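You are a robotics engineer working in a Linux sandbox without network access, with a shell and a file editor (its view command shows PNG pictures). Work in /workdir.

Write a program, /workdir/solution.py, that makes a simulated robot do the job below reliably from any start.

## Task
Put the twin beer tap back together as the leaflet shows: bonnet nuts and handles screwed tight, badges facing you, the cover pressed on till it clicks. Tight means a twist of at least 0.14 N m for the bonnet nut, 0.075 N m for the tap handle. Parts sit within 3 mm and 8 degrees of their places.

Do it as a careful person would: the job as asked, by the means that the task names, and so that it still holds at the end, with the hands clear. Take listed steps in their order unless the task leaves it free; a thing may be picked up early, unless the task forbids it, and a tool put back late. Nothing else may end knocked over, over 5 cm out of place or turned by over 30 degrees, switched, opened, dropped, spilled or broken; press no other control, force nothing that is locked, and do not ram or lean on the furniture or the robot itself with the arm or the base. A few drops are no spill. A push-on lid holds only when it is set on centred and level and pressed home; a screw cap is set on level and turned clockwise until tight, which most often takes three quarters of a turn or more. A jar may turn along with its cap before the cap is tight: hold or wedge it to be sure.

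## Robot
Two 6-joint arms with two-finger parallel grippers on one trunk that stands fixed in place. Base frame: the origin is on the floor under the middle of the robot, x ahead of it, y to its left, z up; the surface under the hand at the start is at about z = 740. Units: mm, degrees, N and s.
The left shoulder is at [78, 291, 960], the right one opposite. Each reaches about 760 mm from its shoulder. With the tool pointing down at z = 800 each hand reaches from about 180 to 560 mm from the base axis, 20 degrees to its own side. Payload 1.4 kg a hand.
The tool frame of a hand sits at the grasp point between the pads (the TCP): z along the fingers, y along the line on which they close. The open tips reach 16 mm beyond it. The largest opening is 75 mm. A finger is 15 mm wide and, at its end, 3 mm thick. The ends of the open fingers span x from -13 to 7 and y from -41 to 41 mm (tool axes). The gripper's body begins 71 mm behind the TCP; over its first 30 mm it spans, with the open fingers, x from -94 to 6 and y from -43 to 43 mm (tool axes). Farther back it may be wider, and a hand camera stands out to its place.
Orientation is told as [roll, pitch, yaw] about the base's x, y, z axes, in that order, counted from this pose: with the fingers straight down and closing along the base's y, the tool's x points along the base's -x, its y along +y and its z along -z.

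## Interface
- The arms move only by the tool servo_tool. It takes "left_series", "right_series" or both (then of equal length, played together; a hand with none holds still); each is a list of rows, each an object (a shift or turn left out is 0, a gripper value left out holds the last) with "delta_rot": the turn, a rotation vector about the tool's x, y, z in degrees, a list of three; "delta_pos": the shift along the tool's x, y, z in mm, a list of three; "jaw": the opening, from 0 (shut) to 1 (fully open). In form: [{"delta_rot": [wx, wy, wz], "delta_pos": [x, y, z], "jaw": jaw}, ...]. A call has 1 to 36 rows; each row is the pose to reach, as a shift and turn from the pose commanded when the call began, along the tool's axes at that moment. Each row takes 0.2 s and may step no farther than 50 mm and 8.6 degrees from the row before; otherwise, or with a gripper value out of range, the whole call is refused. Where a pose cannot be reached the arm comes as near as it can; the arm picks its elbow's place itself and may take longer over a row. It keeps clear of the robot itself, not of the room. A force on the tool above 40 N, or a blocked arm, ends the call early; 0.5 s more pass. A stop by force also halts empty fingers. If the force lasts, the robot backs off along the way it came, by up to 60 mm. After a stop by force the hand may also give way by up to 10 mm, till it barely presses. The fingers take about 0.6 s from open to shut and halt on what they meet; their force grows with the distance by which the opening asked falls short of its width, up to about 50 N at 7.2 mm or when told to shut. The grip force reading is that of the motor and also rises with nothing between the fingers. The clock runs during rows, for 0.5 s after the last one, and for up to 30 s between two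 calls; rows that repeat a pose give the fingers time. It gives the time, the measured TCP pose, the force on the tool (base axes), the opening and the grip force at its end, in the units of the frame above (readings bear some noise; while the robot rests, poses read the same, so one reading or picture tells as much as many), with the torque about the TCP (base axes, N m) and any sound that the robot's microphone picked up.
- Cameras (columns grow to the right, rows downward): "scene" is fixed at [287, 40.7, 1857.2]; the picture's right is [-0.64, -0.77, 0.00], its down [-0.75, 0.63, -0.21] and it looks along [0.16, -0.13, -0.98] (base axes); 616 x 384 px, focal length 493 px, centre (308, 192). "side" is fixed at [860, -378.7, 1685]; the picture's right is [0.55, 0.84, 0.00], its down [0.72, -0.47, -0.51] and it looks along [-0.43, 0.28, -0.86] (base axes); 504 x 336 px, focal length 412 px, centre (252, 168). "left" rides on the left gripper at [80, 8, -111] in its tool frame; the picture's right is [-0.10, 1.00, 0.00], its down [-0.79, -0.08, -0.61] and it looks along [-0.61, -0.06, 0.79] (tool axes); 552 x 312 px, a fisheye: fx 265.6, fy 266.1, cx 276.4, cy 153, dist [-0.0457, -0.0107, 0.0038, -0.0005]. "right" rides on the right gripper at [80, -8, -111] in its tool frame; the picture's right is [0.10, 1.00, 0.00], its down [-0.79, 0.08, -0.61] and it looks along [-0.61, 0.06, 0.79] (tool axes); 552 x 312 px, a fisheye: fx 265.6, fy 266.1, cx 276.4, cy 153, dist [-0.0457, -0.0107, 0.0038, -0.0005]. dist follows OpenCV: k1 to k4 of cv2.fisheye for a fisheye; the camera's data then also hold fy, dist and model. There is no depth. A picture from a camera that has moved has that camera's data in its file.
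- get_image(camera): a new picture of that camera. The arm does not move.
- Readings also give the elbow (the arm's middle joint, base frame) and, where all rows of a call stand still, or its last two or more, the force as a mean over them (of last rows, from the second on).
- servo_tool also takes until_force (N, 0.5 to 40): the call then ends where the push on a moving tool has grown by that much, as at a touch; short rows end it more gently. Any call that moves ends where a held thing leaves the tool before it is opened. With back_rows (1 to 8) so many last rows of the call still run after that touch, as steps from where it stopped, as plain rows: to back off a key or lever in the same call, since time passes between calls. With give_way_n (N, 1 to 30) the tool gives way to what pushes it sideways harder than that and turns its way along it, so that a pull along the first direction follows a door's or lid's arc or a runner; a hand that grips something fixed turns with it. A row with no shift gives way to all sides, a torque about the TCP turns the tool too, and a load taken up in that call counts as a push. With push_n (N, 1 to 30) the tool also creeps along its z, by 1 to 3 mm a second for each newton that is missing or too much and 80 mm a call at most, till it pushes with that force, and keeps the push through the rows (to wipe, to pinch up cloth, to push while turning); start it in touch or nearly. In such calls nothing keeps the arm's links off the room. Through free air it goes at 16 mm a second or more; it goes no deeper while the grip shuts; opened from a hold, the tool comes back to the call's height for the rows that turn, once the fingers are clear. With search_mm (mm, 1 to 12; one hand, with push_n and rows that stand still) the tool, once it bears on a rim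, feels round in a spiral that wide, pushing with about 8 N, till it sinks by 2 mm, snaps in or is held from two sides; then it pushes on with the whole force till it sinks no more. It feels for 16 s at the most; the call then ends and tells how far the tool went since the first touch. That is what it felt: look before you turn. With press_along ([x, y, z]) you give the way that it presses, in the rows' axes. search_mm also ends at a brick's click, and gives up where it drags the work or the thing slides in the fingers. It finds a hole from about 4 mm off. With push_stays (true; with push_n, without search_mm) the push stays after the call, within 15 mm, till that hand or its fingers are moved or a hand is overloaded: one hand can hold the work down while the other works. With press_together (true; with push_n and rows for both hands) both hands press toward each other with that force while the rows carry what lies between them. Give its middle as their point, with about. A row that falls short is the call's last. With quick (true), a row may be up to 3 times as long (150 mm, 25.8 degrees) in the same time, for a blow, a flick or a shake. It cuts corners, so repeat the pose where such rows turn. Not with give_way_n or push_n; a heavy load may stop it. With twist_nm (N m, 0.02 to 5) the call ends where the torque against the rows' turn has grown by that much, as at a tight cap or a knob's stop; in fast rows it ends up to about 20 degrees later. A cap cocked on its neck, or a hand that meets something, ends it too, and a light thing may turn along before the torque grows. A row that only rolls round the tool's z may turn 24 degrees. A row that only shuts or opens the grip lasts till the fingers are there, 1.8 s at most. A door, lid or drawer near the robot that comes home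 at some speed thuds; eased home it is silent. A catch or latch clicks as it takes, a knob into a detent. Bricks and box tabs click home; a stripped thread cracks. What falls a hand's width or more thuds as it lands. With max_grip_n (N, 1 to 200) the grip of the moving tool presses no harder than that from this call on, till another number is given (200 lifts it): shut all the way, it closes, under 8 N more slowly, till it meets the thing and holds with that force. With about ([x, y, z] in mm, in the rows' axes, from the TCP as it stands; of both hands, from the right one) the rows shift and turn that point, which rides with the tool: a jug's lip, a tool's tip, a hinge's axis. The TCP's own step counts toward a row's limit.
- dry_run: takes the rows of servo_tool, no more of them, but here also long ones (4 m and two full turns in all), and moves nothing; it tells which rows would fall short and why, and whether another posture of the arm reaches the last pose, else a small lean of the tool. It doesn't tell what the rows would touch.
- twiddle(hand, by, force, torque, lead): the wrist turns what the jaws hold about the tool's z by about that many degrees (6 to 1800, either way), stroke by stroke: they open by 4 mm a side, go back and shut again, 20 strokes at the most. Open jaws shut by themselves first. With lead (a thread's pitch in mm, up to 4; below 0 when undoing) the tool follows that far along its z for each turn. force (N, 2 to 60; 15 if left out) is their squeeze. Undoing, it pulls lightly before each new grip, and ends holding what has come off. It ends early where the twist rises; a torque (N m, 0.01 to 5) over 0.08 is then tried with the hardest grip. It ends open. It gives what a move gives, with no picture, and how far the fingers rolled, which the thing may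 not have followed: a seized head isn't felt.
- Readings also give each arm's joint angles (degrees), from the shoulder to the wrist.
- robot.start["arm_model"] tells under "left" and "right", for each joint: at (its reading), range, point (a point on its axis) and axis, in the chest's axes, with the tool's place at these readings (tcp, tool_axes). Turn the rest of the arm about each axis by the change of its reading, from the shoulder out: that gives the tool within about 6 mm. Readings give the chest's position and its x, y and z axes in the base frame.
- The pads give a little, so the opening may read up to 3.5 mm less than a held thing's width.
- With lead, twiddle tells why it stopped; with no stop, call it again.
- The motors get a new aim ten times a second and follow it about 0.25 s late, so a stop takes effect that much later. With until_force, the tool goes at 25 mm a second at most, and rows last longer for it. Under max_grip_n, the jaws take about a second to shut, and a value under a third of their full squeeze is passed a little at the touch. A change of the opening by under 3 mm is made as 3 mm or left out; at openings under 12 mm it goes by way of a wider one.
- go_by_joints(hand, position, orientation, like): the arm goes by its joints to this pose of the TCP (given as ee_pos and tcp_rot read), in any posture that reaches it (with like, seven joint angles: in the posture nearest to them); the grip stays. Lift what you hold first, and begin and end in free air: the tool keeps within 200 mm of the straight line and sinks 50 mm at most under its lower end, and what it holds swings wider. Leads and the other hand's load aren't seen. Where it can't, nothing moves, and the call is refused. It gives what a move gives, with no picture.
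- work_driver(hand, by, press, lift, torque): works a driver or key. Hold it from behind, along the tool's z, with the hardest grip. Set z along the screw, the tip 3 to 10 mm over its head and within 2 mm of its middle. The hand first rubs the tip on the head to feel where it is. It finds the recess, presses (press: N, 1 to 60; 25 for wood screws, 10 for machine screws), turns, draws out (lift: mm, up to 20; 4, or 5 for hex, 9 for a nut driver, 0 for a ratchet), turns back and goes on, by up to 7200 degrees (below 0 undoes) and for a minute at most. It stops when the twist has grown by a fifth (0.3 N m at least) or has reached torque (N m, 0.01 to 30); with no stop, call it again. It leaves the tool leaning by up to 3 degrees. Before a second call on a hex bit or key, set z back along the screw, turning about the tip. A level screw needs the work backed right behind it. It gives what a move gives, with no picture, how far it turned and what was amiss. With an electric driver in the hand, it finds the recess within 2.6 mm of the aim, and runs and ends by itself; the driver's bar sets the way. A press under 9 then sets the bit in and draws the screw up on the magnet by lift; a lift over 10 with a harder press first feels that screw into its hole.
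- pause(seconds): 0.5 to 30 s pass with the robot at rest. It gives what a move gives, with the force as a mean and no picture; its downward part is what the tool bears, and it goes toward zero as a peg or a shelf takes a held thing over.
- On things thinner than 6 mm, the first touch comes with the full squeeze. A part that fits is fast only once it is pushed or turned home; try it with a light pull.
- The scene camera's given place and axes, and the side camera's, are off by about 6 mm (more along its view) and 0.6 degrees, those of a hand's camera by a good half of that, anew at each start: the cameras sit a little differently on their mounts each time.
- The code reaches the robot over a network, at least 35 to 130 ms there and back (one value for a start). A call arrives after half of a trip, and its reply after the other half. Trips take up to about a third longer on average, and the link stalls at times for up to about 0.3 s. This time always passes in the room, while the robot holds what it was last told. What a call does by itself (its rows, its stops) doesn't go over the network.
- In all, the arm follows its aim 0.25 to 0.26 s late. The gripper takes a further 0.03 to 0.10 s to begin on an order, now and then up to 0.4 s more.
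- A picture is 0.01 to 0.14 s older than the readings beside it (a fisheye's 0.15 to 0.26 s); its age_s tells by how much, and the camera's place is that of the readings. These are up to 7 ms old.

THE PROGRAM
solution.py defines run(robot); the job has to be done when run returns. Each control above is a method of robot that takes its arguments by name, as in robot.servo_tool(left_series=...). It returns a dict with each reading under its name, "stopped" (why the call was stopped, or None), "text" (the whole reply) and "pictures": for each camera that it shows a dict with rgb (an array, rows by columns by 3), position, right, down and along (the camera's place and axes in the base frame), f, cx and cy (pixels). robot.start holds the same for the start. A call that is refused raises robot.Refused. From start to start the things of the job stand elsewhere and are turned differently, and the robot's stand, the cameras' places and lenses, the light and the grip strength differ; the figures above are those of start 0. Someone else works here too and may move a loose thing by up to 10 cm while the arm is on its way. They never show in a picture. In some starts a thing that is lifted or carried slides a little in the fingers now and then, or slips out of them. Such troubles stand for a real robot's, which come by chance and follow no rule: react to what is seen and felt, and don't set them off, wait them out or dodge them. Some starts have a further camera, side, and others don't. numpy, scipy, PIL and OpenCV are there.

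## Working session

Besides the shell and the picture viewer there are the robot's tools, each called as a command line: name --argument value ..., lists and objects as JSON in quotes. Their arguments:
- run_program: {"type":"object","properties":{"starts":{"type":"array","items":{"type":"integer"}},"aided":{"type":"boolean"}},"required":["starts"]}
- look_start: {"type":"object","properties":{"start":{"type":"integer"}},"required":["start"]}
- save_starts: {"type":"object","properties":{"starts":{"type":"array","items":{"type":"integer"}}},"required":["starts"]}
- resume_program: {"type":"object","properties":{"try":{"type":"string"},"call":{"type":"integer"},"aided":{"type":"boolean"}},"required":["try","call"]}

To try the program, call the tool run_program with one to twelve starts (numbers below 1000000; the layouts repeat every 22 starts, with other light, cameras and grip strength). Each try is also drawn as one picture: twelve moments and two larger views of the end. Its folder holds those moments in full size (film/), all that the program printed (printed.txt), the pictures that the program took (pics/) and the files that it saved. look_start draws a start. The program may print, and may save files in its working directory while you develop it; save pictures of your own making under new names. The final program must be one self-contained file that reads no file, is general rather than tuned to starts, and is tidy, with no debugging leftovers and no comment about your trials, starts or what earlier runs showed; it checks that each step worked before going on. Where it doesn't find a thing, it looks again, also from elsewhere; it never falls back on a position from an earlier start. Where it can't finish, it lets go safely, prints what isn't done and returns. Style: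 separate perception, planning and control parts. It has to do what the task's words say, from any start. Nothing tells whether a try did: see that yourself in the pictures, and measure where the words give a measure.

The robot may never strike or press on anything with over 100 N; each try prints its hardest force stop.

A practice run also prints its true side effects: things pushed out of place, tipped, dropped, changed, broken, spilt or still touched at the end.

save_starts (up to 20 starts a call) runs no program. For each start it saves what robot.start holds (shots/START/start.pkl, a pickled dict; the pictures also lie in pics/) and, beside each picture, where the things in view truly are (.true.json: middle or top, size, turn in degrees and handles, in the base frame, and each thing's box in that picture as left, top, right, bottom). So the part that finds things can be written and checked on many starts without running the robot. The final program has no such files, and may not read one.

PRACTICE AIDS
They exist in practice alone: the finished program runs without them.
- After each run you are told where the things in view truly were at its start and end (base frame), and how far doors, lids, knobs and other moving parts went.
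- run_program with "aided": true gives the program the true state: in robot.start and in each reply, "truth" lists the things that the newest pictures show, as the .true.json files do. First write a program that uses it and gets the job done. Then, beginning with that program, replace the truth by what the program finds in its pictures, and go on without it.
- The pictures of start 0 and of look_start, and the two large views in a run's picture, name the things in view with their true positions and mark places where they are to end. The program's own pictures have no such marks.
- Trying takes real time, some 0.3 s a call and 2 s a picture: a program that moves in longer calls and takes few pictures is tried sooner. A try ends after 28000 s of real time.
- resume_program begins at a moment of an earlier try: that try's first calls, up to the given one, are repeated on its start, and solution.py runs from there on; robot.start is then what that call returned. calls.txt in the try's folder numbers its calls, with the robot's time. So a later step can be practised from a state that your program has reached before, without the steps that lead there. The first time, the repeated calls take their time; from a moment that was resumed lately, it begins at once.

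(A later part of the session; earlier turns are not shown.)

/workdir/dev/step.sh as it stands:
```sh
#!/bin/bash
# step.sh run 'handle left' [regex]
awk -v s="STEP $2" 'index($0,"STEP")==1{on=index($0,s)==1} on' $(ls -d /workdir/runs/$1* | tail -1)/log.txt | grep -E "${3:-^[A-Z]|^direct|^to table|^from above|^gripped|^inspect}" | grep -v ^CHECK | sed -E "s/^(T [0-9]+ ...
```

View /workdir/start0/pics/000_side.png

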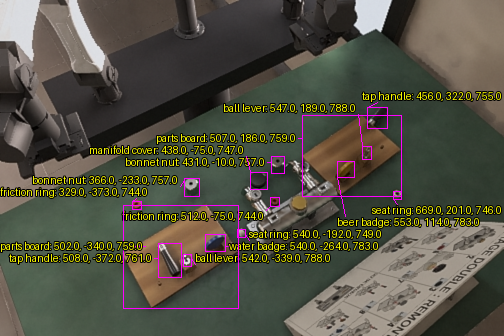

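```bash
cd /workdir && grep -h "lever \[" runs/04[56]*/log.txt | cut -c1-150 | head -30; dev/step.sh 050_start9 'handle left' | head -60
```

```text
T open F [4.7, -2.4, 1.1] T [0.02, 0.06, 0.01] w 35.6 true [457.0, 60.0, 922.0] -139.0 0 lever [457.0, 60.0, 855.0] -88.0
T shut F [5.7, -3.3, 2.1] T [0.02, 0.09, -0.05] w 22.7 true [457.0, 60.0, 922.0] -139.0 0 lever [457.0, 60.0, 855.0] -88.0
T -14 F [5.1, -1.9, -0.2] T [0.02, 0.06, -0.04] w 22.7 true [458.0, 60.0, 922.0] -134.0 0 lever [458.0, 60.0, 855.0] -82.0
T -8 F [6.5, -3.3, 1.4] T [0.08, 0.09, -0.18] w 22.7 true [457.0, 60.0, 922.0] -128.0 0 lever [457.0, 60.0, 855.0] -77.0
T -2 F [8.6, -4.1, 0.9] T [0.03, 0.11, -0.21] w 22.7 true [457.0, 60.0, 922.0] -123.0 0 lever [457.0, 60.0, 855.0] -77.0
T 4 F [7.5, -3.9, 3.0] T [0.05, 0.12, -0.15] w 22.7 true [457.0, 60.0, 922.0] -116.0 0 lever [457.0, 60.0, 855.0] -78.0
T 10 F [-6.2, 3.4, 0.4] T [-0.07, -0.02, -0.14] w 22.7 true [457.0, 60.0, 922.0] -110.0 0 lever [457.0, 60.0, 855.0] -80.0
T 16 F [7.4, -3.5, 1.6] T [0.04, 0.11, -0.09] w 22.7 true [457.0, 60.0, 923.0] -104.0 0 lever [457.0, 60.0, 856.0] -81.0
T 22 F [-5.5, 4.3, -0.1] T [-0.06, 0.03, -0.07] w 22.7 true [458.0, 60.0, 923.0] -98.0 0 lever [457.0, 60.0, 856.0] -81.0
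T 28 F [-6.7, 4.2, -0.9] T [-0.07, -0.02, -0.06] w 22.7 true [458.0, 60.0, 923.0] -92.0 0 lever [457.0, 60.0, 856.0] -81.0
T 34 F [6.0, -3.2, 1.1] T [-0.05, 0.08, -0.07] w 22.7 true [458.0, 60.0, 923.0] -86.0 0 lever [457.0, 60.0, 856.0] -81.0
T 40 F [-5.4, 3.6, 0.7] T [-0.05, -0.01, -0.07] w 22.7 true [458.0, 61.0, 923.0] -80.0 0 lever [457.0, 60.0, 856.0] -81.0
T tight F [-8.8, 3.8, 0.1] T [0.1, -0.15, 0.3] w 22.7 true [457.0, 60.0, 923.0] -156.0 0 lever [457.0, 60.0, 856.0] -105.0
T open F [4.6, -3.4, 1.5] T [0.05, 0.01, 0.06] w 35.6 true [457.0, 60.0, 922.0] -137.0 0 lever [457.0, 60.0, 855.0] -86.0
STEP handle left
inspect handle [325.47,370.54,750.54] 85.81 0.61
inspect handle [371.46,-218.29,750.44] 87.14 0.81
direct 0.54 ('right',7.142112059516229,80.)
T 103 - fit 0.71 off [-178.1,-295.8,-130.8] tilt 87 F [1,0,0] true -143.0 t87 e-t [2,3,-1] ([0,1],0)
T 104 - fit 0.72 off [-178.0,-295.8,-130.8] tilt 87 F [0,1,2] true -143.0 t87 e-t [2,3,0] ([0,1],0)
gripped 16.4 17
T 105 H fit 0.69 off [-178.0,-295.7,-88.2] tilt 87 F [0,0,-3] true -100.0 t87 e-t [2,3,0] ([0,1],0)
T 106 H fit 0.64 off [0.3,-3.7,23.2] tilt 1 F [1,2,0] true 22.0 t2 e-t [2,3,0] ([0,0],0)
TRY edge handle 0 0
T 107 H fit 0.63 off [-0.7,-1.1,15.0] tilt 0 F [-2,-2,2] true 14.0 t1 e-t [1,4,0] ([0,0],0)
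T 108 H fit 0.63 off [-0.9,-0.6,15.3] tilt 0 F [-2,-2,1] true 15.0 t1 e-t [1,4,0] ([0,0],0)
T 109 H fit 0.63 off [-0.8,1.5,15.4] tilt 0 F [-2,-2,0] true 15.0 t1 e-t [1,4,0] ([0,0],0)
T 110 H fit 0.61 off [-1.8,2.9,7.1] tilt 0 F [-1,0,0] true 7.0 t1 e-t [1,4,0] ([0,0],1)
TRY lower handle 4.2 1
T 111 H fit 0.62 off [-0.3,1.1,4.4] tilt 1 F [1,2,0] true 4.0 t0 e-t [2,3,0] ([0,-1],0)
T 112 - fit 0.75 off [-0.9,0.9,4.2] tilt 0 F [2,2,-1] true 4.0 t0 e-t [1,3,0] ([-2,-1],0)
from above 1.86 left 90 35.0
T 113 - fit 0.81 off [-0.2,1.0,4.7] tilt 0 F [0,1,-1] true 4.0 t0 e-t [1,4,1] ([-2,-1],0)
T 114 - fit 0.79 off [-0.1,0.9,4.8] tilt 1 F [5,-3,2] true 4.0 t0 e-t [1,3,1] ([-1,-1],0)
STROKE 89.33 0.08 22.8 False
STROKE 179.04 0.08 22.8 False
STROKE 268.78 0.07 22.8 False
T 115 - fit 0.80 off [-0.2,0.6,4.1] tilt 2 F [-6,5,-3] true 3.0 t0 e-t [0,2,1] ([-1,-1],0)
STROKE 358.37 0.02 22.8 False
STROKE 447.94 0.1 22.8 False
STROKE 537.47 0.05 22.8 False
T 116 - fit 0.80 off [-0.4,0.4,3.6] tilt 3 F [-7,5,-2] true 2.0 t0 e-t [0,2,2] ([-2,0],0)
STROKE 626.87 0.07 22.8 False
STROKE 716.46 0.08 22.8 False
STROKE 805.71 0.06 22.8 False
T 117 - fit 0.80 off [-0.7,0.5,2.3] tilt 3 F [4,-3,2] true 1.0 t0 e-t [-1,2,1] ([-2,0],0)
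STROKE 894.93 0.07 22.8 False
STROKE 984.24 0.08 22.8 False
STROKE 1073.83 0.05 22.8 False
T 118 - fit 0.79 off [-0.8,0.5,1.5] tilt 3 F [-6,5,-2] true 0.0 t0 e-t [-1,2,1] ([-2,0],0)
STROKE 1162.37 0.28 22.8 False
RESISTS [0.19,0.3,0.22,0.24] 0.22
```

```bash
cd /workdir; wc -l src/*.py dev/*.py; ls runs | tail -20
```

```text
   324 src/a_geometry.py
   148 src/b_models.py
   248 src/c_fit.py
   369 src/d_survey.py
   221 src/e_parts.py
   114 src/m_paths.py
   178 src/n_grasps.py
   156 src/p_arm.py
   204 src/q_cell.py
   203 src/r_carry.py
   124 src/s_fasten.py
   127 src/t_job.py
    18 src/z_run.py
    25 dev/arm0.py
    45 dev/bundle.py
    30 dev/cam.py
    19 dev/col.py
    70 dev/dbg.py
    21 dev/e1.py
     7 dev/ed.py
    29 dev/fing.py
    67 dev/fing2.py
    86 dev/fit0.py
    27 dev/fitkin.py
    64 dev/kin.py
    58 dev/lib.py
     6 dev/show.py
    38 dev/study.py
    28 dev/study2.py
    19 dev/t1.py
    16 dev/t10.py
    13 dev/t11.py
    12 dev/t12.py
    11 dev/t13.py
    37 dev/t14.py
    11 dev/t15.py
    39 dev/t16.py
     6 dev/t17.py
    10 dev/t18.py
    52 dev/t19.py
    25 dev/t2.py
    10 dev/t20.py
    12 dev/t21.py
    12 dev/t22.py
     9 dev/t3.py
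    20 dev/t4.py
    17 dev/t5.py
    24 dev/t6.py
    36 dev/t7.py
    30 dev/t8.py
    36 dev/t9.py
    23 dev/tap1.py
    63 dev/tap2.py
    24 dev/util.py
   102 dev/x.py
    86 dev/x0.py
    16 dev/x1.py
    24 dev/x2.py
    17 dev/x3.py
    16 dev/x4.py
  3882 total
038_start3
039_start3
040_start3
041_start3
042_start3
043_start3
044_start3
045_start3
046_start2
046_start9
047_start2
047_start9
048_start9
049_start9
050_start13
050_start14
050_start17
050_start2
050_start6
050_start9
```

```bash
cd /workdir; cat src/a_geometry.py src/b_models.py
```

```text
import itertools
import math
from functools import cached_property, lru_cache

import cv2
import numpy as np
from scipy.sparse.csgraph import dijkstra
from scipy.spatial import ConvexHull
from scipy.spatial.transform import Rotation

# ----------------------------------------------------------------------------
# Geometry: frames, the arms' kinematics, solids
# ----------------------------------------------------------------------------

EX, EY, UP = np.eye(3)
TOOL_DOWN = np.diag([-1.0, 1.0, -1.0])
SIDES = ("left", "right")


def first(items):
    return items[0]


def unit(v):
    v = np.asarray(v, float)
    return v / (np.linalg.norm(v, axis=-1, keepdims=True) + 1e-12)


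def norm(v):
    return float(np.linalg.norm(v))


def cross(a, b):
    return np.array([a[1] * b[2] - a[2] * b[1], a[2] * b[0] - a[0] * b[2], a[0] * b[1] - a[1] * b[0]])


def rotation(vector):
    """The matrix of a rotation vector given in degrees."""
    return cv2.Rodrigues(np.radians(np.asarray(vector, float)))[0]


def turn_of(matrix):
    """The rotation vector, in degrees, of a matrix."""
    return np.degrees(Rotation.from_matrix(matrix).as_rotvec())


def rx(a):
    c, s = math.cos(math.radians(a)), math.sin(math.radians(a))
    return np.array([[1, 0, 0], [0, c, -s], [0, s, c]])


def ry(a):
    c, s = math.cos(math.radians(a)), math.sin(math.radians(a))
    return np.array([[c, 0, s], [0, 1, 0], [-s, 0, c]])


def rz(a):
    c, s = math.cos(math.radians(a)), math.sin(math.radians(a))
    return np.array([[c, -s, 0], [s, c, 0], [0, 0, 1]])


def wrap(a):
    return (a + 180.0) % 360.0 - 180.0


def heading(v):
    return math.degrees(math.atan2(v[1], v[0]))


def angle(a, b):
    return math.degrees(math.acos(max(-1.0, min(1.0, float(unit(a) @ unit(b))))))


def swing(a, b):
    """The shortest rotation that takes direction a to direction b."""
    axis = cross(unit(a), unit(b))
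    if norm(axis) < 1e-6:
        axis = cross(a, EX if abs(unit(a)[0]) < 0.7 else EY)
    return rotation(unit(axis) * angle(a, b))


class Pose:
    """A place p and an orientation R; `a @ b` chains poses, `a(points)` maps points."""

    __slots__ = ("p", "R")

    def __init__(self, p=(0, 0, 0), R=np.eye(3)):
        self.p, self.R = np.array(p, float), R

    def __matmul__(self, other):
        return Pose(self.p + self.R @ other.p, self.R @ other.R)

    def __call__(self, points):
        return np.asarray(points, float) @ self.R.T + self.p

    @property
    def inv(self):
        return Pose(-self.R.T @ self.p, self.R.T)

    @property
    def axis(self):
        return self.R[:, 2]

    def shifted(self, shift):
        return Pose(self.p + shift, self.R)

    def turned(self, R, about=None):
        about = self.p if about is None else about
        return Pose(about + R @ (self.p - about), R @ self.R)

    def toward(self, other, share):
        return Pose(self.p + share * (other.p - self.p), rotation(share * turn_of(other.R @ self.R.T)) @ self.R)


def leaning(yaw, lean):
    """Tool orientation that faces `yaw` and leans forward by `lean` from straight down."""
    return rz(yaw) @ ry(-lean) @ TOOL_DOWN


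UPPER_ARM, FOREARM, FOREARM_BEND, WRIST, HAND, CRANK = 264.0, 252.25, 13.75, 73.8, 166.4, 44.0
JOINT_LOW = np.array([-148.0, -88.0, 20.0, -88.0, 2.0, -118.0])
JOINT_HIGH = np.array([173.0, 118.0, 175.0, 88.0, 178.0, 118.0])


def sign_of(side):
    return 1.0 if side == "left" else -1.0


def shoulder(side):
    return np.array([60.0, 300.0 * sign_of(side), 960.0])


def arm_chain(q, side):
    """The tool's pose and the points shoulder, elbow, wrist pitch, wrist yaw at joint angles q."""
    s = sign_of(side)
    H = rz(-s * q[0])
    pitch = q[1] + q[2] + q[3]
    points = [shoulder(side) + 20.0 * H[:, 0]]
    for length, a in ((UPPER_ARM, q[1]), (FOREARM, q[1] + q[2] - FOREARM_BEND), (WRIST, pitch)):
        points.append(points[-1] + length * (math.sin(math.radians(a)) * H[:, 0] + math.cos(math.radians(a)) * UP))
    R = H @ ry(pitch - 180) @ rx(s * (q[4] - 90)) @ TOOL_DOWN @ rz(-s * q[5])
    return Pose(points[-1] + HAND * R[:, 2] + CRANK * R[:, 0], R), np.array(points)


def forward(q, side):
    return arm_chain(q, side)[0]


def inverse(pose, side):
    """Joint angles for a tool pose, or None if it is farther than the arm is long."""
    s = sign_of(side)
    w = pose.p - HAND * pose.R[:, 2] - CRANK * pose.R[:, 0] - shoulder(side)
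    yaw = heading(w)
    M = rz(-yaw) @ pose.R
    pitch = math.atan2(M[0, 2], M[2, 2]) % (2 * math.pi)
    c, n = math.cos(pitch), math.sin(pitch)
    roll = math.atan2(n * M[2, 1] - c * M[0, 1], c * M[0, 0] - n * M[2, 0])
    out, up = math.hypot(w[0], w[1]) - 20.0 - WRIST * n, w[2] - WRIST * c
    cos_elbow = (out * out + up * up - UPPER_ARM ** 2 - FOREARM ** 2) / (2 * UPPER_ARM * FOREARM)
    if abs(cos_elbow) > 1:
        return None
    elbow = math.acos(cos_elbow)
    lift = math.atan2(out, up) - math.atan2(FOREARM * math.sin(elbow), UPPER_ARM + FOREARM * cos_elbow)
    sideways = math.asin(max(-1.0, min(1.0, M[1, 2])))
    q = np.degrees([0.0, lift, elbow, pitch - lift - elbow, s * sideways, -s * roll])
    return q + [-s * yaw, 0, FOREARM_BEND, -FOREARM_BEND, 90, 0]


def jacobian(q, side, point):
    """How a point that rides with the tool moves (mm) and how the tool turns (degrees) for each joint's degree."""
    pose = forward(q, side)
    nudged = [forward(q + 0.01 * axis, side) for axis in np.eye(6)]
    return np.array([np.r_[n(point) - pose(point), turn_of(n.R @ pose.R.T)] for n in nudged]).T / 0.01


def joint_room(q):
    """Degrees left to the nearest joint limit."""
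    return -99.0 if q is None else float(min((q - JOINT_LOW).min(), (JOINT_HIGH - q).min()))


def hull_planes(points):
    planes = ConvexHull(points).equations
    return planes[np.unique(planes.round(4), axis=0, return_index=True)[1]]


def circle(count):
    a = np.arange(count) * 2 * np.pi / count
    return np.stack([np.cos(a), np.sin(a), 0 * a], 1)


def line_points(a, b, step):
    count = max(1, round(norm(b - a) / step))
    return a + ((np.arange(count) + 0.5) / count)[:, None] * (b - a), np.tile(unit(b - a), (count, 1))


class Box:
    """A box between two corners; its edges show in pictures unless step is None."""

    def __init__(self, low, high, step=4.0, solid=True, top_only=False):
        low, high = np.minimum(low, high).astype(float), np.maximum(low, high).astype(float)
        corners = np.array([[x, y, z] for x in (low[0], high[0]) for y in (low[1], high[1]) for z in (low[2], high[2])])
        self.hulls = [corners] if solid else []
        self.solids = [hull_planes(hull) for hull in self.hulls]
        lines = [line_points(corners[i], corners[i | bit], step) for i in range(8) for bit in (1, 2, 4)
                 if step and not i & bit and (i & 1 or not top_only)]
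        self.lines = [np.concatenate(part) for part in zip(*lines)] if lines else [np.zeros((0, 3))] * 2

    def edges(self, eye):
        return self.lines


class Turned:
    """A turned solid. The profile's (radius, height) points run from the foot outward and up to the top."""

    def __init__(self, profile, pose=Pose(), step=2.5, smooth=(), solid=True):
        self.profile, self.pose, self.step = np.array(profile, float), pose, step
        self.runs = np.diff(self.profile, axis=0)
        self.normals = unit(self.runs[:, ::-1] * [1, -1])
        self.hulls = []
        if solid:
            rising = np.flatnonzero(self.runs[:, 1] > 0)
            for group in np.split(rising, np.flatnonzero(np.diff(rising) > 1) + 1):
                levels = self.profile[group[0]:group[-1] + 2]
                self.hulls.append(pose(np.concatenate([circle(12) * r + z * UP for r, z in levels])))
        self.solids = [hull_planes(hull) for hull in self.hulls]
        rings = [(k, circle(max(12, round(2 * np.pi * self.profile[k, 0] / step))))
                 for k in range(1, len(self.profile) - 1)] if step else []
        self.index = np.concatenate([np.full(len(ring), k) for k, ring in rings] or [np.zeros(0, int)])
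        self.outward = np.concatenate([ring for _, ring in rings] or [np.zeros((0, 3))])
        self.points = self.outward * self.profile[self.index, :1] + self.profile[self.index, 1:] * UP
        self.sharp = ~np.isin(self.index, smooth)

    def edges(self, eye):
        """Points and tangents of the creases and the outline as seen from `eye`."""
        if not self.step:
            return self.points, self.points
        eye = self.pose.inv(eye)
        sight = eye - self.points
        sight = np.stack([(sight * self.outward).sum(1), sight[:, 2]], 1)
        below = (sight * self.normals[self.index - 1]).sum(1) > 0
        above = (sight * self.normals[self.index]).sum(1) > 0
        keep = (below != above) | (below & above & self.sharp)
        points, tangents = [self.points[keep]], [self.outward[keep][:, [1, 0, 2]] * [-1, 1, 0]]
        distance, bearing = math.hypot(eye[0], eye[1]) + 1e-9, math.atan2(eye[1], eye[0])
        for start, run, (nr, nz) in zip(self.profile, self.runs, self.normals):
            graze = (nr * start[0] - nz * (eye[2] - start[1])) / (nr * distance) if nr > 0.2 else 2.0
            if abs(graze) < 1 and norm(run) > 0.6 * self.step:
                for a in (bearing + math.acos(graze), bearing - math.acos(graze)):
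                    plane = np.array([[math.cos(a), math.sin(a), 0], [0, 0, 1]])
                    line = line_points(start @ plane, (start + run) @ plane, self.step)
                    points.append(line[0])
                    tangents.append(line[1])
        return self.pose(np.concatenate(points)), np.concatenate(tangents) @ self.pose.R.T


def rod(radius, low, high, pose=Pose(), **options):
    return Turned([(0, low), (radius, low), (radius, high), (0, high)], pose, **options)


class Solids:
    """A set of convex solids, each given by its planes."""

    def __init__(self, solids):
        self.list = list(solids)
        self.planes = np.concatenate(self.list or [np.array([[0, 0, 1, 1e6]])]).astype(np.float32)
        self.starts = np.cumsum([0] + [len(s) for s in self.list[:-1]])

    def distance(self, points):
        """For each point, no more than its distance to the nearest solid; negative inside."""
        heights = self.planes[:, :3] @ np.asarray(points, np.float32).T + self.planes[:, 3:]
        return np.maximum.reduceat(heights, self.starts, axis=0).min(0)

    def hide(self, points, eye, shrink=0.3):
        """Which points cannot be seen from `eye`."""
        at_point = self.planes[:, :3] @ np.asarray(points, np.float32).T + self.planes[:, 3:] + shrink
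        at_eye = (self.planes[:, :3] @ np.asarray(eye, np.float32) + self.planes[:, 3] + shrink)[:, None]
        crossing = at_point / (at_point - at_eye + 1e-9)
        enter = np.where(at_point > 0, np.where(at_eye > 0, 2.0, crossing), 0.0)
        leave = np.where(at_eye > 0, crossing, 1.0)
        enter = np.maximum.reduceat(enter, self.starts, axis=0)
        return (enter < np.minimum(np.minimum.reduceat(leave, self.starts, axis=0), 1.0)).any(0)


def moved_solids(solids, pose):
    moved = []
    for planes in solids:
        normals = planes[:, :3] @ pose.R.T
        moved.append(np.column_stack([normals, planes[:, 3] - normals @ pose.p]))
    return moved


class Fixed:
    """A shape as a piece of a larger one."""

    def __init__(self, shape, pose):
        self.shape, self.pose = shape, pose
        self.hulls, self.solids = [pose(hull) for hull in shape.hulls], moved_solids(shape.solids, pose)

    def edges(self, eye):
        points, tangents = self.shape.edges(self.pose, eye)
        return self.pose(points), tangents @ self.pose.R.T


class Shape:
    """A rigid thing made of boxes and turned solids."""

    def __init__(self, *pieces):
        self.pieces = pieces
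        self.hulls = [hull for piece in pieces for hull in piece.hulls]
        self.solids = [solid for piece in pieces for solid in piece.solids]
        self.body = Solids(self.solids)
        corners = np.concatenate(self.hulls)
        self.middle = (corners.min(0) + corners.max(0)) / 2

    def edges(self, pose, eye):
        """The edge points and tangents, in the shape's own frame, that it does not hide itself."""
        eye = pose.inv(eye)
        points, tangents = (np.concatenate(part) for part in zip(*(piece.edges(eye) for piece in self.pieces)))
        seen = ~self.body.hide(points, eye)
        return points[seen], tangents[seen]

    def at(self, pose):
        """The planes of its solids when it has this pose."""
        return moved_solids(self.solids, pose)


# ----------------------------------------------------------------------------
# Models: the tap, the boards, the parts and the hands (mm)
# ----------------------------------------------------------------------------

TABLE, PLATE_TOP, BOARD_TOP = 740.0, 6.0, 10.0
NECK_X, TAP_Y, NECK_TOP, BOSS_TOP, SOCKET_TOP = -75.0, 70.0, 98.0, 102.8, 102.2


def on_table(x, y, yaw):
    return Pose((x, y, TABLE), rz(yaw))


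def tap_shape():
    """The bare tap. Its frame lies on the table under the brass boss; the spouts point along -x."""
    pieces = [Box((-56, -110, 0), (40, 110, PLATE_TOP - 0.4), 6, top_only=True),
              Turned([(0, -105), (19.9, -105), (23.8, -101), (23.8, 101), (19.9, 105), (0, 105)],
                     Pose((0, 0, 61.8), rx(90)), 5, smooth=(1, 4)),
              Turned([(21.7, 77), (21.7, 95.7), (17.2, 95.7)]),
              Turned([(17.2, 95.7), (17.2, BOSS_TOP), (0, BOSS_TOP)], step=2)]
    for s in (1, -1):
        y = s * TAP_Y
        barrel, neck = Pose((0, y, 61.8), ry(90)), Pose((NECK_X, y, 0))
        pieces += [Box((-20, s * 28.5, PLATE_TOP - 0.4), (20, s * 43.7, 47)),
                   Box((-8.9, y - 11.6, 62), (8.9, y + 11.6, SOCKET_TOP), 2.5),
                   Box((-3.4, y - 6.6, SOCKET_TOP - 1), (3.4, y + 6.6, SOCKET_TOP), 2, solid=False, top_only=True),
                   Turned([(0, -39.2), (15, -39.2), (17.6, -36.6), (17.6, -10), (0, -10)], barrel, 4, smooth=(1,)),
                   Turned([(0, -101), (10.2, -101), (13.4, -97.8), (13.4, -10), (0, -10)], barrel, 3),
                   rod(6.5, -133, -100, barrel, step=None), rod(6, 14.6, 50, Pose((-127.2, y, 0)), step=4),
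                   Turned([(12.3, 62), (12.3, 88.5), (0, 88.5)], neck, smooth=(1,)),
                   Turned([(12.3, 88.5), (12.8, 88.5), (12.8, NECK_TOP), (9.4, NECK_TOP), (9.4, 95)], neck, 2)]
    return Shape(*pieces)


def board_shape(s):
    """A parts board; s is 1 for the one on the left. The blocks stand on the far side, +x."""
    return Shape(Box((-75, -115, 0), (75, 115, BOARD_TOP), 7), Box((27, -14, BOARD_TOP), (53, 14, 38)),
                 Box((33.5, -75 * s - 15, BOARD_TOP), (46.5, -75 * s + 15, 26)),
                 rod(3, BOARD_TOP, 20, Pose((40, 75 * s, 0)), step=None))


TAP = tap_shape()
BOARDS = {"left": board_shape(1), "right": board_shape(-1)}
LEAFLET = np.array([(x, y, z) for x, z in ((-12, 0), (180, 275), (205, 275), (205, 0)) for y in (-222, 222)])

OWN, OTHER, UNSURE, MIRROR = 1, -1, 0, 2


class Kind:
    """A kind of part. Its frame lies at its foot, with z along its axis."""

    either_way = False

    def __init__(self, name, shape, radius, height):
        self.name, self.shape, self.radius, self.height = name, shape, radius, height


class LooseKind(Kind):
    """A turned part that may lie anywhere. `looks` tells how each stretch of its profile shows `colour`."""

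    def __init__(self, name, profile, looks, colour, count, smooth=(), either_way=False):
        body = Turned(profile, step=1.5, smooth=smooth)
        super().__init__(name, Shape(body), *body.profile.max(0))
        self.body, self.colour, self.count, self.either_way = body, colour, count, either_way
        self.spread = max(7.0, self.height / 5)
        step, patches = math.sqrt(self.radius * (self.radius + self.height) / 22), []
        for start, run, (outward, upward), look in zip(body.profile, body.runs, body.normals, looks):
            rows = max(1, round(norm(run) / step))
            for r, z in start + run * ((np.arange(rows) + 0.5) / rows)[:, None]:
                ring = circle(max(6, round(2 * np.pi * r / step)))
                area = 2 * np.pi * r * norm(run) / rows / len(ring)
                patches += [np.r_[way * r + UP * (z - self.height / 2), way * outward + UP * upward, area, look] for way in ring]
        patches = np.array(patches, np.float32)
        self.points, self.normals, self.areas, self.looks = patches[:, :3], patches[:, 3:6], patches[:, 6], patches[:, 7]

    def radius_at(self, z):
        outer = self.body.profile[self.body.profile[:, 0] > 0.6 * self.radius]
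        return float(np.interp(z, outer[:, 1], outer[:, 0]))


COVER = LooseKind("cover", [(0, 0), (21.8, 0), (21.8, 10.8), (18.8, 14), (0, 14)], [OWN] * 4, "grey", 1)
SEAT_RING = LooseKind("seat ring", [(0, 0), (5.3, 0), (8.9, 0), (8.9, 11.8), (5.3, 11.8), (0, 11.8)],
                      [UNSURE, OWN, OWN, OWN, UNSURE], "white", 2, either_way=True)
FRICTION_RING = LooseKind("friction ring", [(0, 0), (7.3, 0), (10.3, 0), (10.3, 8.5), (4.3, 8.5), (0, 8.5)],
                          [UNSURE, OWN, OWN, OWN, UNSURE], "red", 2)
NUT = LooseKind("bonnet nut", [(0, 0), (13.7, 0), (17, 0), (17, 32.8), (15, 35), (5, 35), (0, 35)],
                [OWN, MIRROR, MIRROR, MIRROR, MIRROR, UNSURE], "grey", 2)
HANDLE = LooseKind("handle", [(0, 0), (4.3, 0), (8.15, 0), (8.15, 16.5), (7.6, 16.5), (11.25, 81), (7, 85), (0, 86)],
                   [UNSURE, UNSURE, OTHER, UNSURE, OWN, OWN, OWN], "black", 2, smooth=(4, 5, 6))
LOOSE_KINDS = (COVER, SEAT_RING, FRICTION_RING, NUT, HANDLE)
LEVER = Kind("ball lever", Shape(Box((-5, -2.2, 0), (5, 2.2, 25), 1.5),
                                 Turned([(0, 24), (6, 24), (7, 28), (9, 28), (9, 32), (3.5, 32), (3.5, 60), (3.9, 60), (3.9, 71), (3, 72),
                                         (0, 72)], step=1.5, smooth=(1, 2, 6, 7, 8))), 9, 72)
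BADGE = Kind("badge", Shape(Box((-2.5, -6, 0), (2.5, 6, 18), 1.0),
                            rod(25, -4, 4, Pose((0, 0, 42), ry(90)), step=2.0)), 25, 67)


def racked(kind, side):
    """Where a lever or a badge stands on its board."""
    return Pose((40, 0, 12)) if kind is LEVER else Pose((40, -75 * sign_of(side), BOARD_TOP))


SEAT_HEIGHTS = {COVER: 96.0, SEAT_RING: 93.2, LEVER: 79.2, FRICTION_RING: 113.8, NUT: 92.0, HANDLE: 139.0, BADGE: 86.5}
STEM_TOP, BALL = SEAT_HEIGHTS[LEVER] + LEVER.height, np.array([0.0, 0.0, 29.0])
ENTRY_HEIGHTS = {COVER: BOSS_TOP, SEAT_RING: NECK_TOP, LEVER: SEAT_HEIGHTS[SEAT_RING] + SEAT_RING.height,
                 FRICTION_RING: STEM_TOP, NUT: STEM_TOP, HANDLE: STEM_TOP, BADGE: SOCKET_TOP}
ENTRY_TILTS = {COVER: -5.0, SEAT_RING: 8.0, LEVER: 8.0}
THREAD_LENGTH, THREAD_PITCH = 4.2, 1.4


def seat_of(kind, side):
    """Where a part belongs, in the tap's frame."""
    y = 0.0 if kind is COVER else TAP_Y * sign_of(side)
    return Pose((0.0 if kind in (COVER, BADGE) else NECK_X, y, SEAT_HEIGHTS[kind]))


FINGER_TIP = 16.3
FINGER_BACK = np.array([[5.9, 3.3, 16.3], [6.0, 3.9, 10.4], [6.2, 5.3, 2.4], [6.3, 6.5, -5.6], [6.5, 8.1, -13.6],
                        [6.7, 12.1, -23.6], [6.9, 16.0, -33.6], [7.1, 19.9, -43.6]])
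FINGER_SLOPE = np.array([[-6.2, -0.4, 10.4], [-15.5, 0.0, 2.4], [-24.8, 0.5, -8.6], [-37.4, 1.3, -23.6],
                         [-50.2, 2.0, -38.6]])
FINGER_LEVELS = np.array([[16.3, -4.0, 6.0, 3.3], [2.4, -15.5, 6.2, 5.3], [-13.6, -29.0, 6.5, 8.1],
                          [-43.6, -55.0, 7.0, 20.0], [-71.0, -85.0, 7.0, 25.0]])


def finger_outline(width):
    """Edge points and tangents of both fingers that show in the hand's own camera."""
    lines = []
    for chain in (FINGER_BACK, FINGER_SLOPE, np.array([[5.9, 0.0, FINGER_TIP], [5.9, 3.0, FINGER_TIP]])):
        for s in (1, -1):
            corners = (chain + [0, width / 2, 0]) * [1, s, 1]
            lines += [line_points(a, b, min(2.0, norm(b - a) / 3)) for a, b in zip(corners, corners[1:])]
    return [np.concatenate(part) for part in zip(*lines)]


def finger_corners(level, width, s):
    z, slope, back, thick = level
    return [(x, s * (width / 2 + y), z) for x, y in ((slope, 0), (back, 0), (back, thick), (slope, 0.6 * thick))]


def hand_solids(width):
    """The fingers and the palm in the tool frame."""
    solids = Box((-94, -50, -101), (8, 50, -69)).solids
    for s in (1, -1):
        for a, b in zip(FINGER_LEVELS, FINGER_LEVELS[1:]):
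            solids.append(hull_planes(np.array(finger_corners(a, width, s) + finger_corners(b, width, s))))
    return solids
```

```bash
cd /workdir; cat src/c_fit.py
```

```text
# ----------------------------------------------------------------------------
# Perception: pictures, and fitting the edges of a model to them
# ----------------------------------------------------------------------------

ANY = (-9.0, 9.0)
COLOURS = {"mat": ((-0.2, 0.11), (-0.15, 0.15), ANY), "wood": ((0.36, 0.66), (-0.42, -0.08), ANY),
           "brass": ((0.3, 0.7), (-1.0, -0.3), ANY), "grey": ((0.12, 0.4), (-0.12, 0.3), ANY),
           "paper": ((0.12, 0.4), (-0.15, 0.25), (0.25, 9.0)), "red": ((0.7, 9.0), (-0.3, 0.4), ANY),
           "black": ((0.09, 0.4), (-0.1, 0.35), (-9.0, 0.0)), "white": ((0.1, 0.38), (-0.1, 0.3), (0.1, 9.0)),
           "yellow": ((0.3, 0.75), (-9.0, -0.55), ANY), "blue": ((-9.0, 0.15), (0.3, 9.0), ANY)}


def look_up(image, uv):
    """Values of an image at pixel positions of any shape; zero outside it."""
    flat = np.ascontiguousarray(uv, np.float32).reshape(-1, 2)
    rows = np.resize(flat, (-(-len(flat) // 256) or 1, 256, 2)) if len(flat) else np.zeros((1, 256, 2), np.float32)
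    found = cv2.remap(image, rows, None, cv2.INTER_LINEAR, borderMode=cv2.BORDER_CONSTANT)
    return found.reshape((-1,) + image.shape[2:])[:len(flat)].reshape(uv.shape[:-1] + image.shape[2:])


class Picture:
    """A picture with its lens and the best known pose of its camera."""

    def __init__(self, name, data):
        self.rgb = np.asarray(data["rgb"])[..., :3]
        self.data = {k: v for k, v in data.items() if k != "rgb"}  # DBG
        self.focal = np.array([data["f"], data.get("fy", data["f"])], float)
        self.middle = np.array([data["cx"], data["cy"]], float)
        self.dist = list(data["dist"]) if data.get("model") == "fisheye" else None
        left, _, right = np.linalg.svd(np.array([data["right"], data["down"], data["along"]], float).T)
        self.camera = Pose(data["position"], left @ right)
        self.given, self.name = self.camera, name
        self.joints = self.tool = self.width = None
        self.colours = {}
        self.free = np.zeros(self.rgb.shape[:2], np.float32)
        self.free[2:-2, 2:-2] = 1
        if self.dist:
            v, u = np.mgrid[:self.rgb.shape[0], :self.rgb.shape[1]]
            self.free[np.hypot(u - self.middle[0], v - self.middle[1]) > self.focal[0]] = 0
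        self.inside = self.free.copy()
        self.smooth = cv2.GaussianBlur(self.rgb.astype(np.float32), (0, 0), 0.7)
        red, green, blue = cv2.split(self.smooth)
        light = (red + green + blue) / 3
        level = cv2.GaussianBlur(light, (0, 0), 4)[..., None] + 20
        layers = np.dstack([0.7 * light, 1.6 * (red - green), 1.2 * (blue - green)])
        self.slope_u = cv2.Sobel(layers, cv2.CV_32F, 1, 0) / (8 * level)
        self.slope_v = cv2.Sobel(layers, cv2.CV_32F, 0, 1) / (8 * level)

    @cached_property
    def tones(self):
        """Redness, blueness and lightness of each pixel, in logarithms, measured against the green mat."""
        logs = np.log(self.smooth + 8)
        tones = np.dstack([logs[..., 0] - logs[..., 1], logs[..., 2] - logs[..., 1], logs.mean(2)])
        samples = tones[::3, ::3].reshape(-1, 3)
        green = samples[(samples[:, 0] < -0.07) & (samples[:, 1] < -0.06) & (samples[:, 2] > 3.3)]
        return tones - (np.median(green, 0) if len(green) > 200 else np.float32([-0.19, -0.19, 4.3]))

    def colour(self, name):
        """How much each pixel looks like this material, from 0 to 1."""
        if name not in self.colours:
            likeness = 1.0
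            for tone, (low, high), soft in zip(cv2.split(self.tones), COLOURS[name], (0.08, 0.08, 0.2)):
                likeness = likeness * np.clip(np.minimum(tone - low, high - tone) / soft + 0.5, 0, 1)
            self.colours[name] = likeness
        return self.colours[name]

    def _bend(self, t):
        k, t2 = self.dist, t * t
        return 1 + t2 * (k[0] + t2 * (k[1] + t2 * (k[2] + t2 * k[3])))

    def lens(self, points):
        """Pixels of points given in the camera's frame."""
        if self.dist:
            off = np.hypot(points[..., 0], points[..., 1]) + 1e-9
            t = np.minimum(np.arctan2(off, points[..., 2]), 1.6)
            scale = t * self._bend(t) / off
        else:
            scale = 1 / np.maximum(points[..., 2], 1.0)
        return self.middle + self.focal * points[..., :2] * scale[..., None]

    def pixels(self, points):
        return self.lens(self.camera.inv(points))

    def rays(self, uv):
        flat = (np.asarray(uv, float) - self.middle) / self.focal
        depth = np.ones(flat.shape[:-1])
        if self.dist:
            t = off = np.minimum(np.linalg.norm(flat, axis=-1), 1.3) + 1e-9
            for _ in range(8):
                t = off / self._bend(t)
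            depth = off / np.tan(t)
        return unit(np.concatenate([flat, depth[..., None]], -1)) @ self.camera.R.T

    def at_height(self, uv, z):
        rays = self.rays(uv)
        return self.camera.p + rays * ((z - self.camera.p[2]) / np.minimum(rays[..., 2], -0.02))[..., None]

    def scale_at(self, point):
        """Pixels per millimetre at a point."""
        return self.focal[0] / norm(point - self.camera.p)

    def cover(self, points, margin, mask=None):
        """Marks the outline round these points as hidden."""
        mask, seen = self.free if mask is None else mask, self.camera.inv(points)
        seen = seen[seen[:, 2] > 0]
        if len(seen):
            hull = cv2.convexHull(np.clip(self.lens(seen), -2000, 3000).round().astype(np.int32))
            cv2.fillConvexPoly(mask, hull, 0)
            cv2.polylines(mask, [hull], True, 0, 2 * margin + 1)

    def cover_balls(self, balls):
        for ball, uv in zip(balls, self.pixels(balls[:, :3])):
            if (ball[:3] - self.camera.p) @ self.camera.axis > ball[3] and np.abs(uv).max() < 3000:
                cv2.circle(self.free, tuple(uv.round().astype(int)), round((ball[3] + 18) * self.scale_at(ball[:3])), 0, -1)

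    @cached_property
    def directed_edges(self):
        strengths = []
        for nu, nv, _ in circle(16)[:8].astype(np.float32):
            across, along = self.slope_u * nu + self.slope_v * nv, self.slope_v * nu - self.slope_u * nv
            strength = np.sqrt(np.einsum("ijk,ijk->ij", across, across)) - np.sqrt(np.einsum("ijk,ijk->ij", along, along))
            strengths.append(np.clip(strength, 0, 0.06))
        return strengths

    @lru_cache(maxsize=16)
    def edge_maps(self, blur):
        """For each of eight directions, how much more edge there is near each pixel than farther round it."""
        return np.array([(cv2.GaussianBlur(strength, (0, 0), blur) - cv2.blur(strength, (25, 25))) * self.free
                         for strength in self.directed_edges])

    def edge_strength(self, uv, normals):
        """How clearly the picture has an edge at these pixels that runs across these normals."""
        du, dv = look_up(self.slope_u, uv), look_up(self.slope_v, uv)
        nu, nv = normals[..., :1].astype(np.float32), normals[..., 1:].astype(np.float32)
        across, along = du * nu + dv * nv, dv * nu - du * nv
        return np.maximum(np.sqrt((across * across).sum(-1)) - 0.7 * np.sqrt((along * along).sum(-1)), 0)


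class Outline:
    """Edge points of one thing in one picture, linearised about the thing's pose in the camera's frame."""

    def __init__(self, picture, points, tangents, pose, weight=1.0, masked=True):
        self.picture, self.pose = picture, pose
        seen = pose(points)
        uv = picture.lens(seen)
        keep = look_up(picture.free if masked else picture.inside, uv) > 0.9
        seen, self.uv = seen[keep], uv[keep]
        slope = np.stack([picture.lens(seen + 0.01 * axis) - self.uv for axis in np.eye(3)], -1) / 0.01
        along = np.einsum("nij,nj->ni", slope, tangents[keep] @ pose.R.T)
        self.normals = unit(along[:, ::-1] * [1, -1])
        self.jacobian = np.concatenate([slope, np.radians(np.cross((seen - pose.p)[:, None], slope))], 2)
        self.weight = np.minimum(np.linalg.norm(along, axis=1) / 1.2, 1.0) * weight

    def profiles(self, reach, step):
        offsets = np.arange(-reach, reach + 1e-6, step)
        uv = self.uv[:, None] + offsets[None, :, None] * self.normals[:, None]
        return offsets, self.picture.edge_strength(uv, self.normals[:, None])

    def edges_near(self, reach):
        """Offsets along the normals, and how likely an edge lies at each (zero except at peaks)."""
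        offsets, strength = self.profiles(reach, 0.5)
        before, here, after = strength[:, :-2], strength[:, 1:-1], strength[:, 2:]
        peak = (here > before) & (here >= after)
        fine = 0.25 * (after - before) / np.maximum(2 * here - before - after, 1e-6)
        return offsets[1:-1] + np.where(peak, fine, 0), np.where(peak, here ** 2 / (here ** 2 + 0.04 ** 2), 0)


def twist_between(a, b):
    spin = b.R @ a.R.T
    return np.r_[b.p - a.p, np.degrees([spin[2, 1] - spin[1, 2], spin[0, 2] - spin[2, 0], spin[1, 0] - spin[0, 1]]) / 2]


def linearised(poses_of, outlines_of, x):
    """The outlines at state x, and how the pixels of each move as x changes."""
    poses = poses_of(x)
    outlines = outlines_of(x, poses)
    nudged = [poses_of(x + 1e-3 * axis) for axis in np.eye(len(x))]
    return outlines, [o.jacobian @ np.array([twist_between(poses[i], n[i]) for n in nudged]).T * 1e3
                      for i, o in enumerate(outlines)]


def edge_doubt(poses_of, outlines_of, mean, covariance):
    """By how many pixels the edges may be off; None if too few are in view."""
    J = np.concatenate(linearised(poses_of, outlines_of, mean)[1]).reshape(-1, len(mean))
    return float(np.sqrt(((J @ covariance) * J).sum(1).mean())) if len(J) > 40 else None


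def search_edges(poses_of, outlines_of, mean, covariance, effort=1.0):
    """A state near which model edges lie on picture edges, found by random tries that narrow down."""
    random, root = np.random.default_rng(0), np.linalg.cholesky(covariance)
    x, best = np.array(mean, float), np.zeros((1, len(mean)))
    for blur, shrink, count in ((3.5, 1.1, 6000), (2.5, 0.4, 3000), (1.8, 0.2, 2000), (1.2, 0.08, 2000)):
        outlines, slopes = linearised(poses_of, outlines_of, x)
        count = round(count * effort)
        tries = best[random.integers(len(best), size=count)] + shrink * random.standard_normal((count, len(x)))
        steps, scores = (mean - x + tries @ root.T).astype(np.float32), -0.004 * (tries ** 2).sum(1)
        thin = slice(None, None, sum(len(o.uv) for o in outlines) // 700 + 1)
        for o, J in zip(outlines, slopes):
            if len(o.uv):
                direction = np.round(np.arctan2(o.normals[thin, 1], o.normals[thin, 0]) * 8 / np.pi).astype(int) % 8
                u, v = (np.clip(steps @ J[thin, k].T.astype(np.float32) + np.float32(o.uv[thin, k] + 0.5), 0,
                                o.picture.free.shape[1 - k] - 1).astype(np.int32) for k in (0, 1))
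                scores += o.picture.edge_maps(blur)[direction, v, u] @ o.weight[thin]
        best = tries[np.argsort(-scores)[:8]]
        x = mean + root @ best[0]
    return x


def fit_edges(poses_of, outlines_of, mean, information, spreads, start=None):
    """Finds the state at which model edges lie on picture edges, under a Gaussian prior.

    poses_of(x) gives each thing's pose in its camera's frame and outlines_of(x, poses) their Outlines.
    The spreads (pixels) narrow from round to round.
    Returns the state, its information matrix and, for each outline, (its weight on edges, its whole weight).
    """
    x = np.array(mean if start is None else start, float)
    posterior, support = information, []
    for spread in spreads:
        outlines, slopes = linearised(poses_of, outlines_of, x)
        J = np.concatenate([np.einsum("ni,nij->nj", o.normals, slope) for o, slope in zip(outlines, slopes)])
        weight = np.concatenate([o.weight for o in outlines])
        if len(J) < 8:
            return x, information, [(0.0, 0.0)] * len(outlines)
        offsets, likely = (np.concatenate(part) for part in zip(*(o.edges_near(2.5 * spread + 1) for o in outlines)))
        step = np.zeros(len(x))
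        for _ in range(6):
            share = likely * np.exp(-0.5 * ((offsets - (J @ step)[:, None]) / spread) ** 2)
            total = share.sum(1)
            found = total / (total + 0.15)
            pull = found * weight / spread ** 2 / 3
            posterior = information + J.T @ (J * pull[:, None])
            target = (share * offsets).sum(1) / (total + 1e-9)
            step = np.linalg.solve(posterior, J.T @ (pull * target) + information @ (mean - x))
        x = x + step
        ends = np.cumsum([len(o.uv) for o in outlines])[:-1]
        support = [(float(a @ b), float(b.sum())) for a, b in zip(np.split(found, ends), np.split(weight, ends))]
    return x, posterior, support


def information_of(*deviations):
    return np.diag(1.0 / np.concatenate([np.atleast_1d(d) for d in deviations]).astype(float) ** 2)


def nudged_pose(pose, x):
    """The pose shifted by x[:3] and turned about its own origin by x[3:6]."""
    return Pose(pose.p + x[:3], rotation(x[3:6]) @ pose.R)
```

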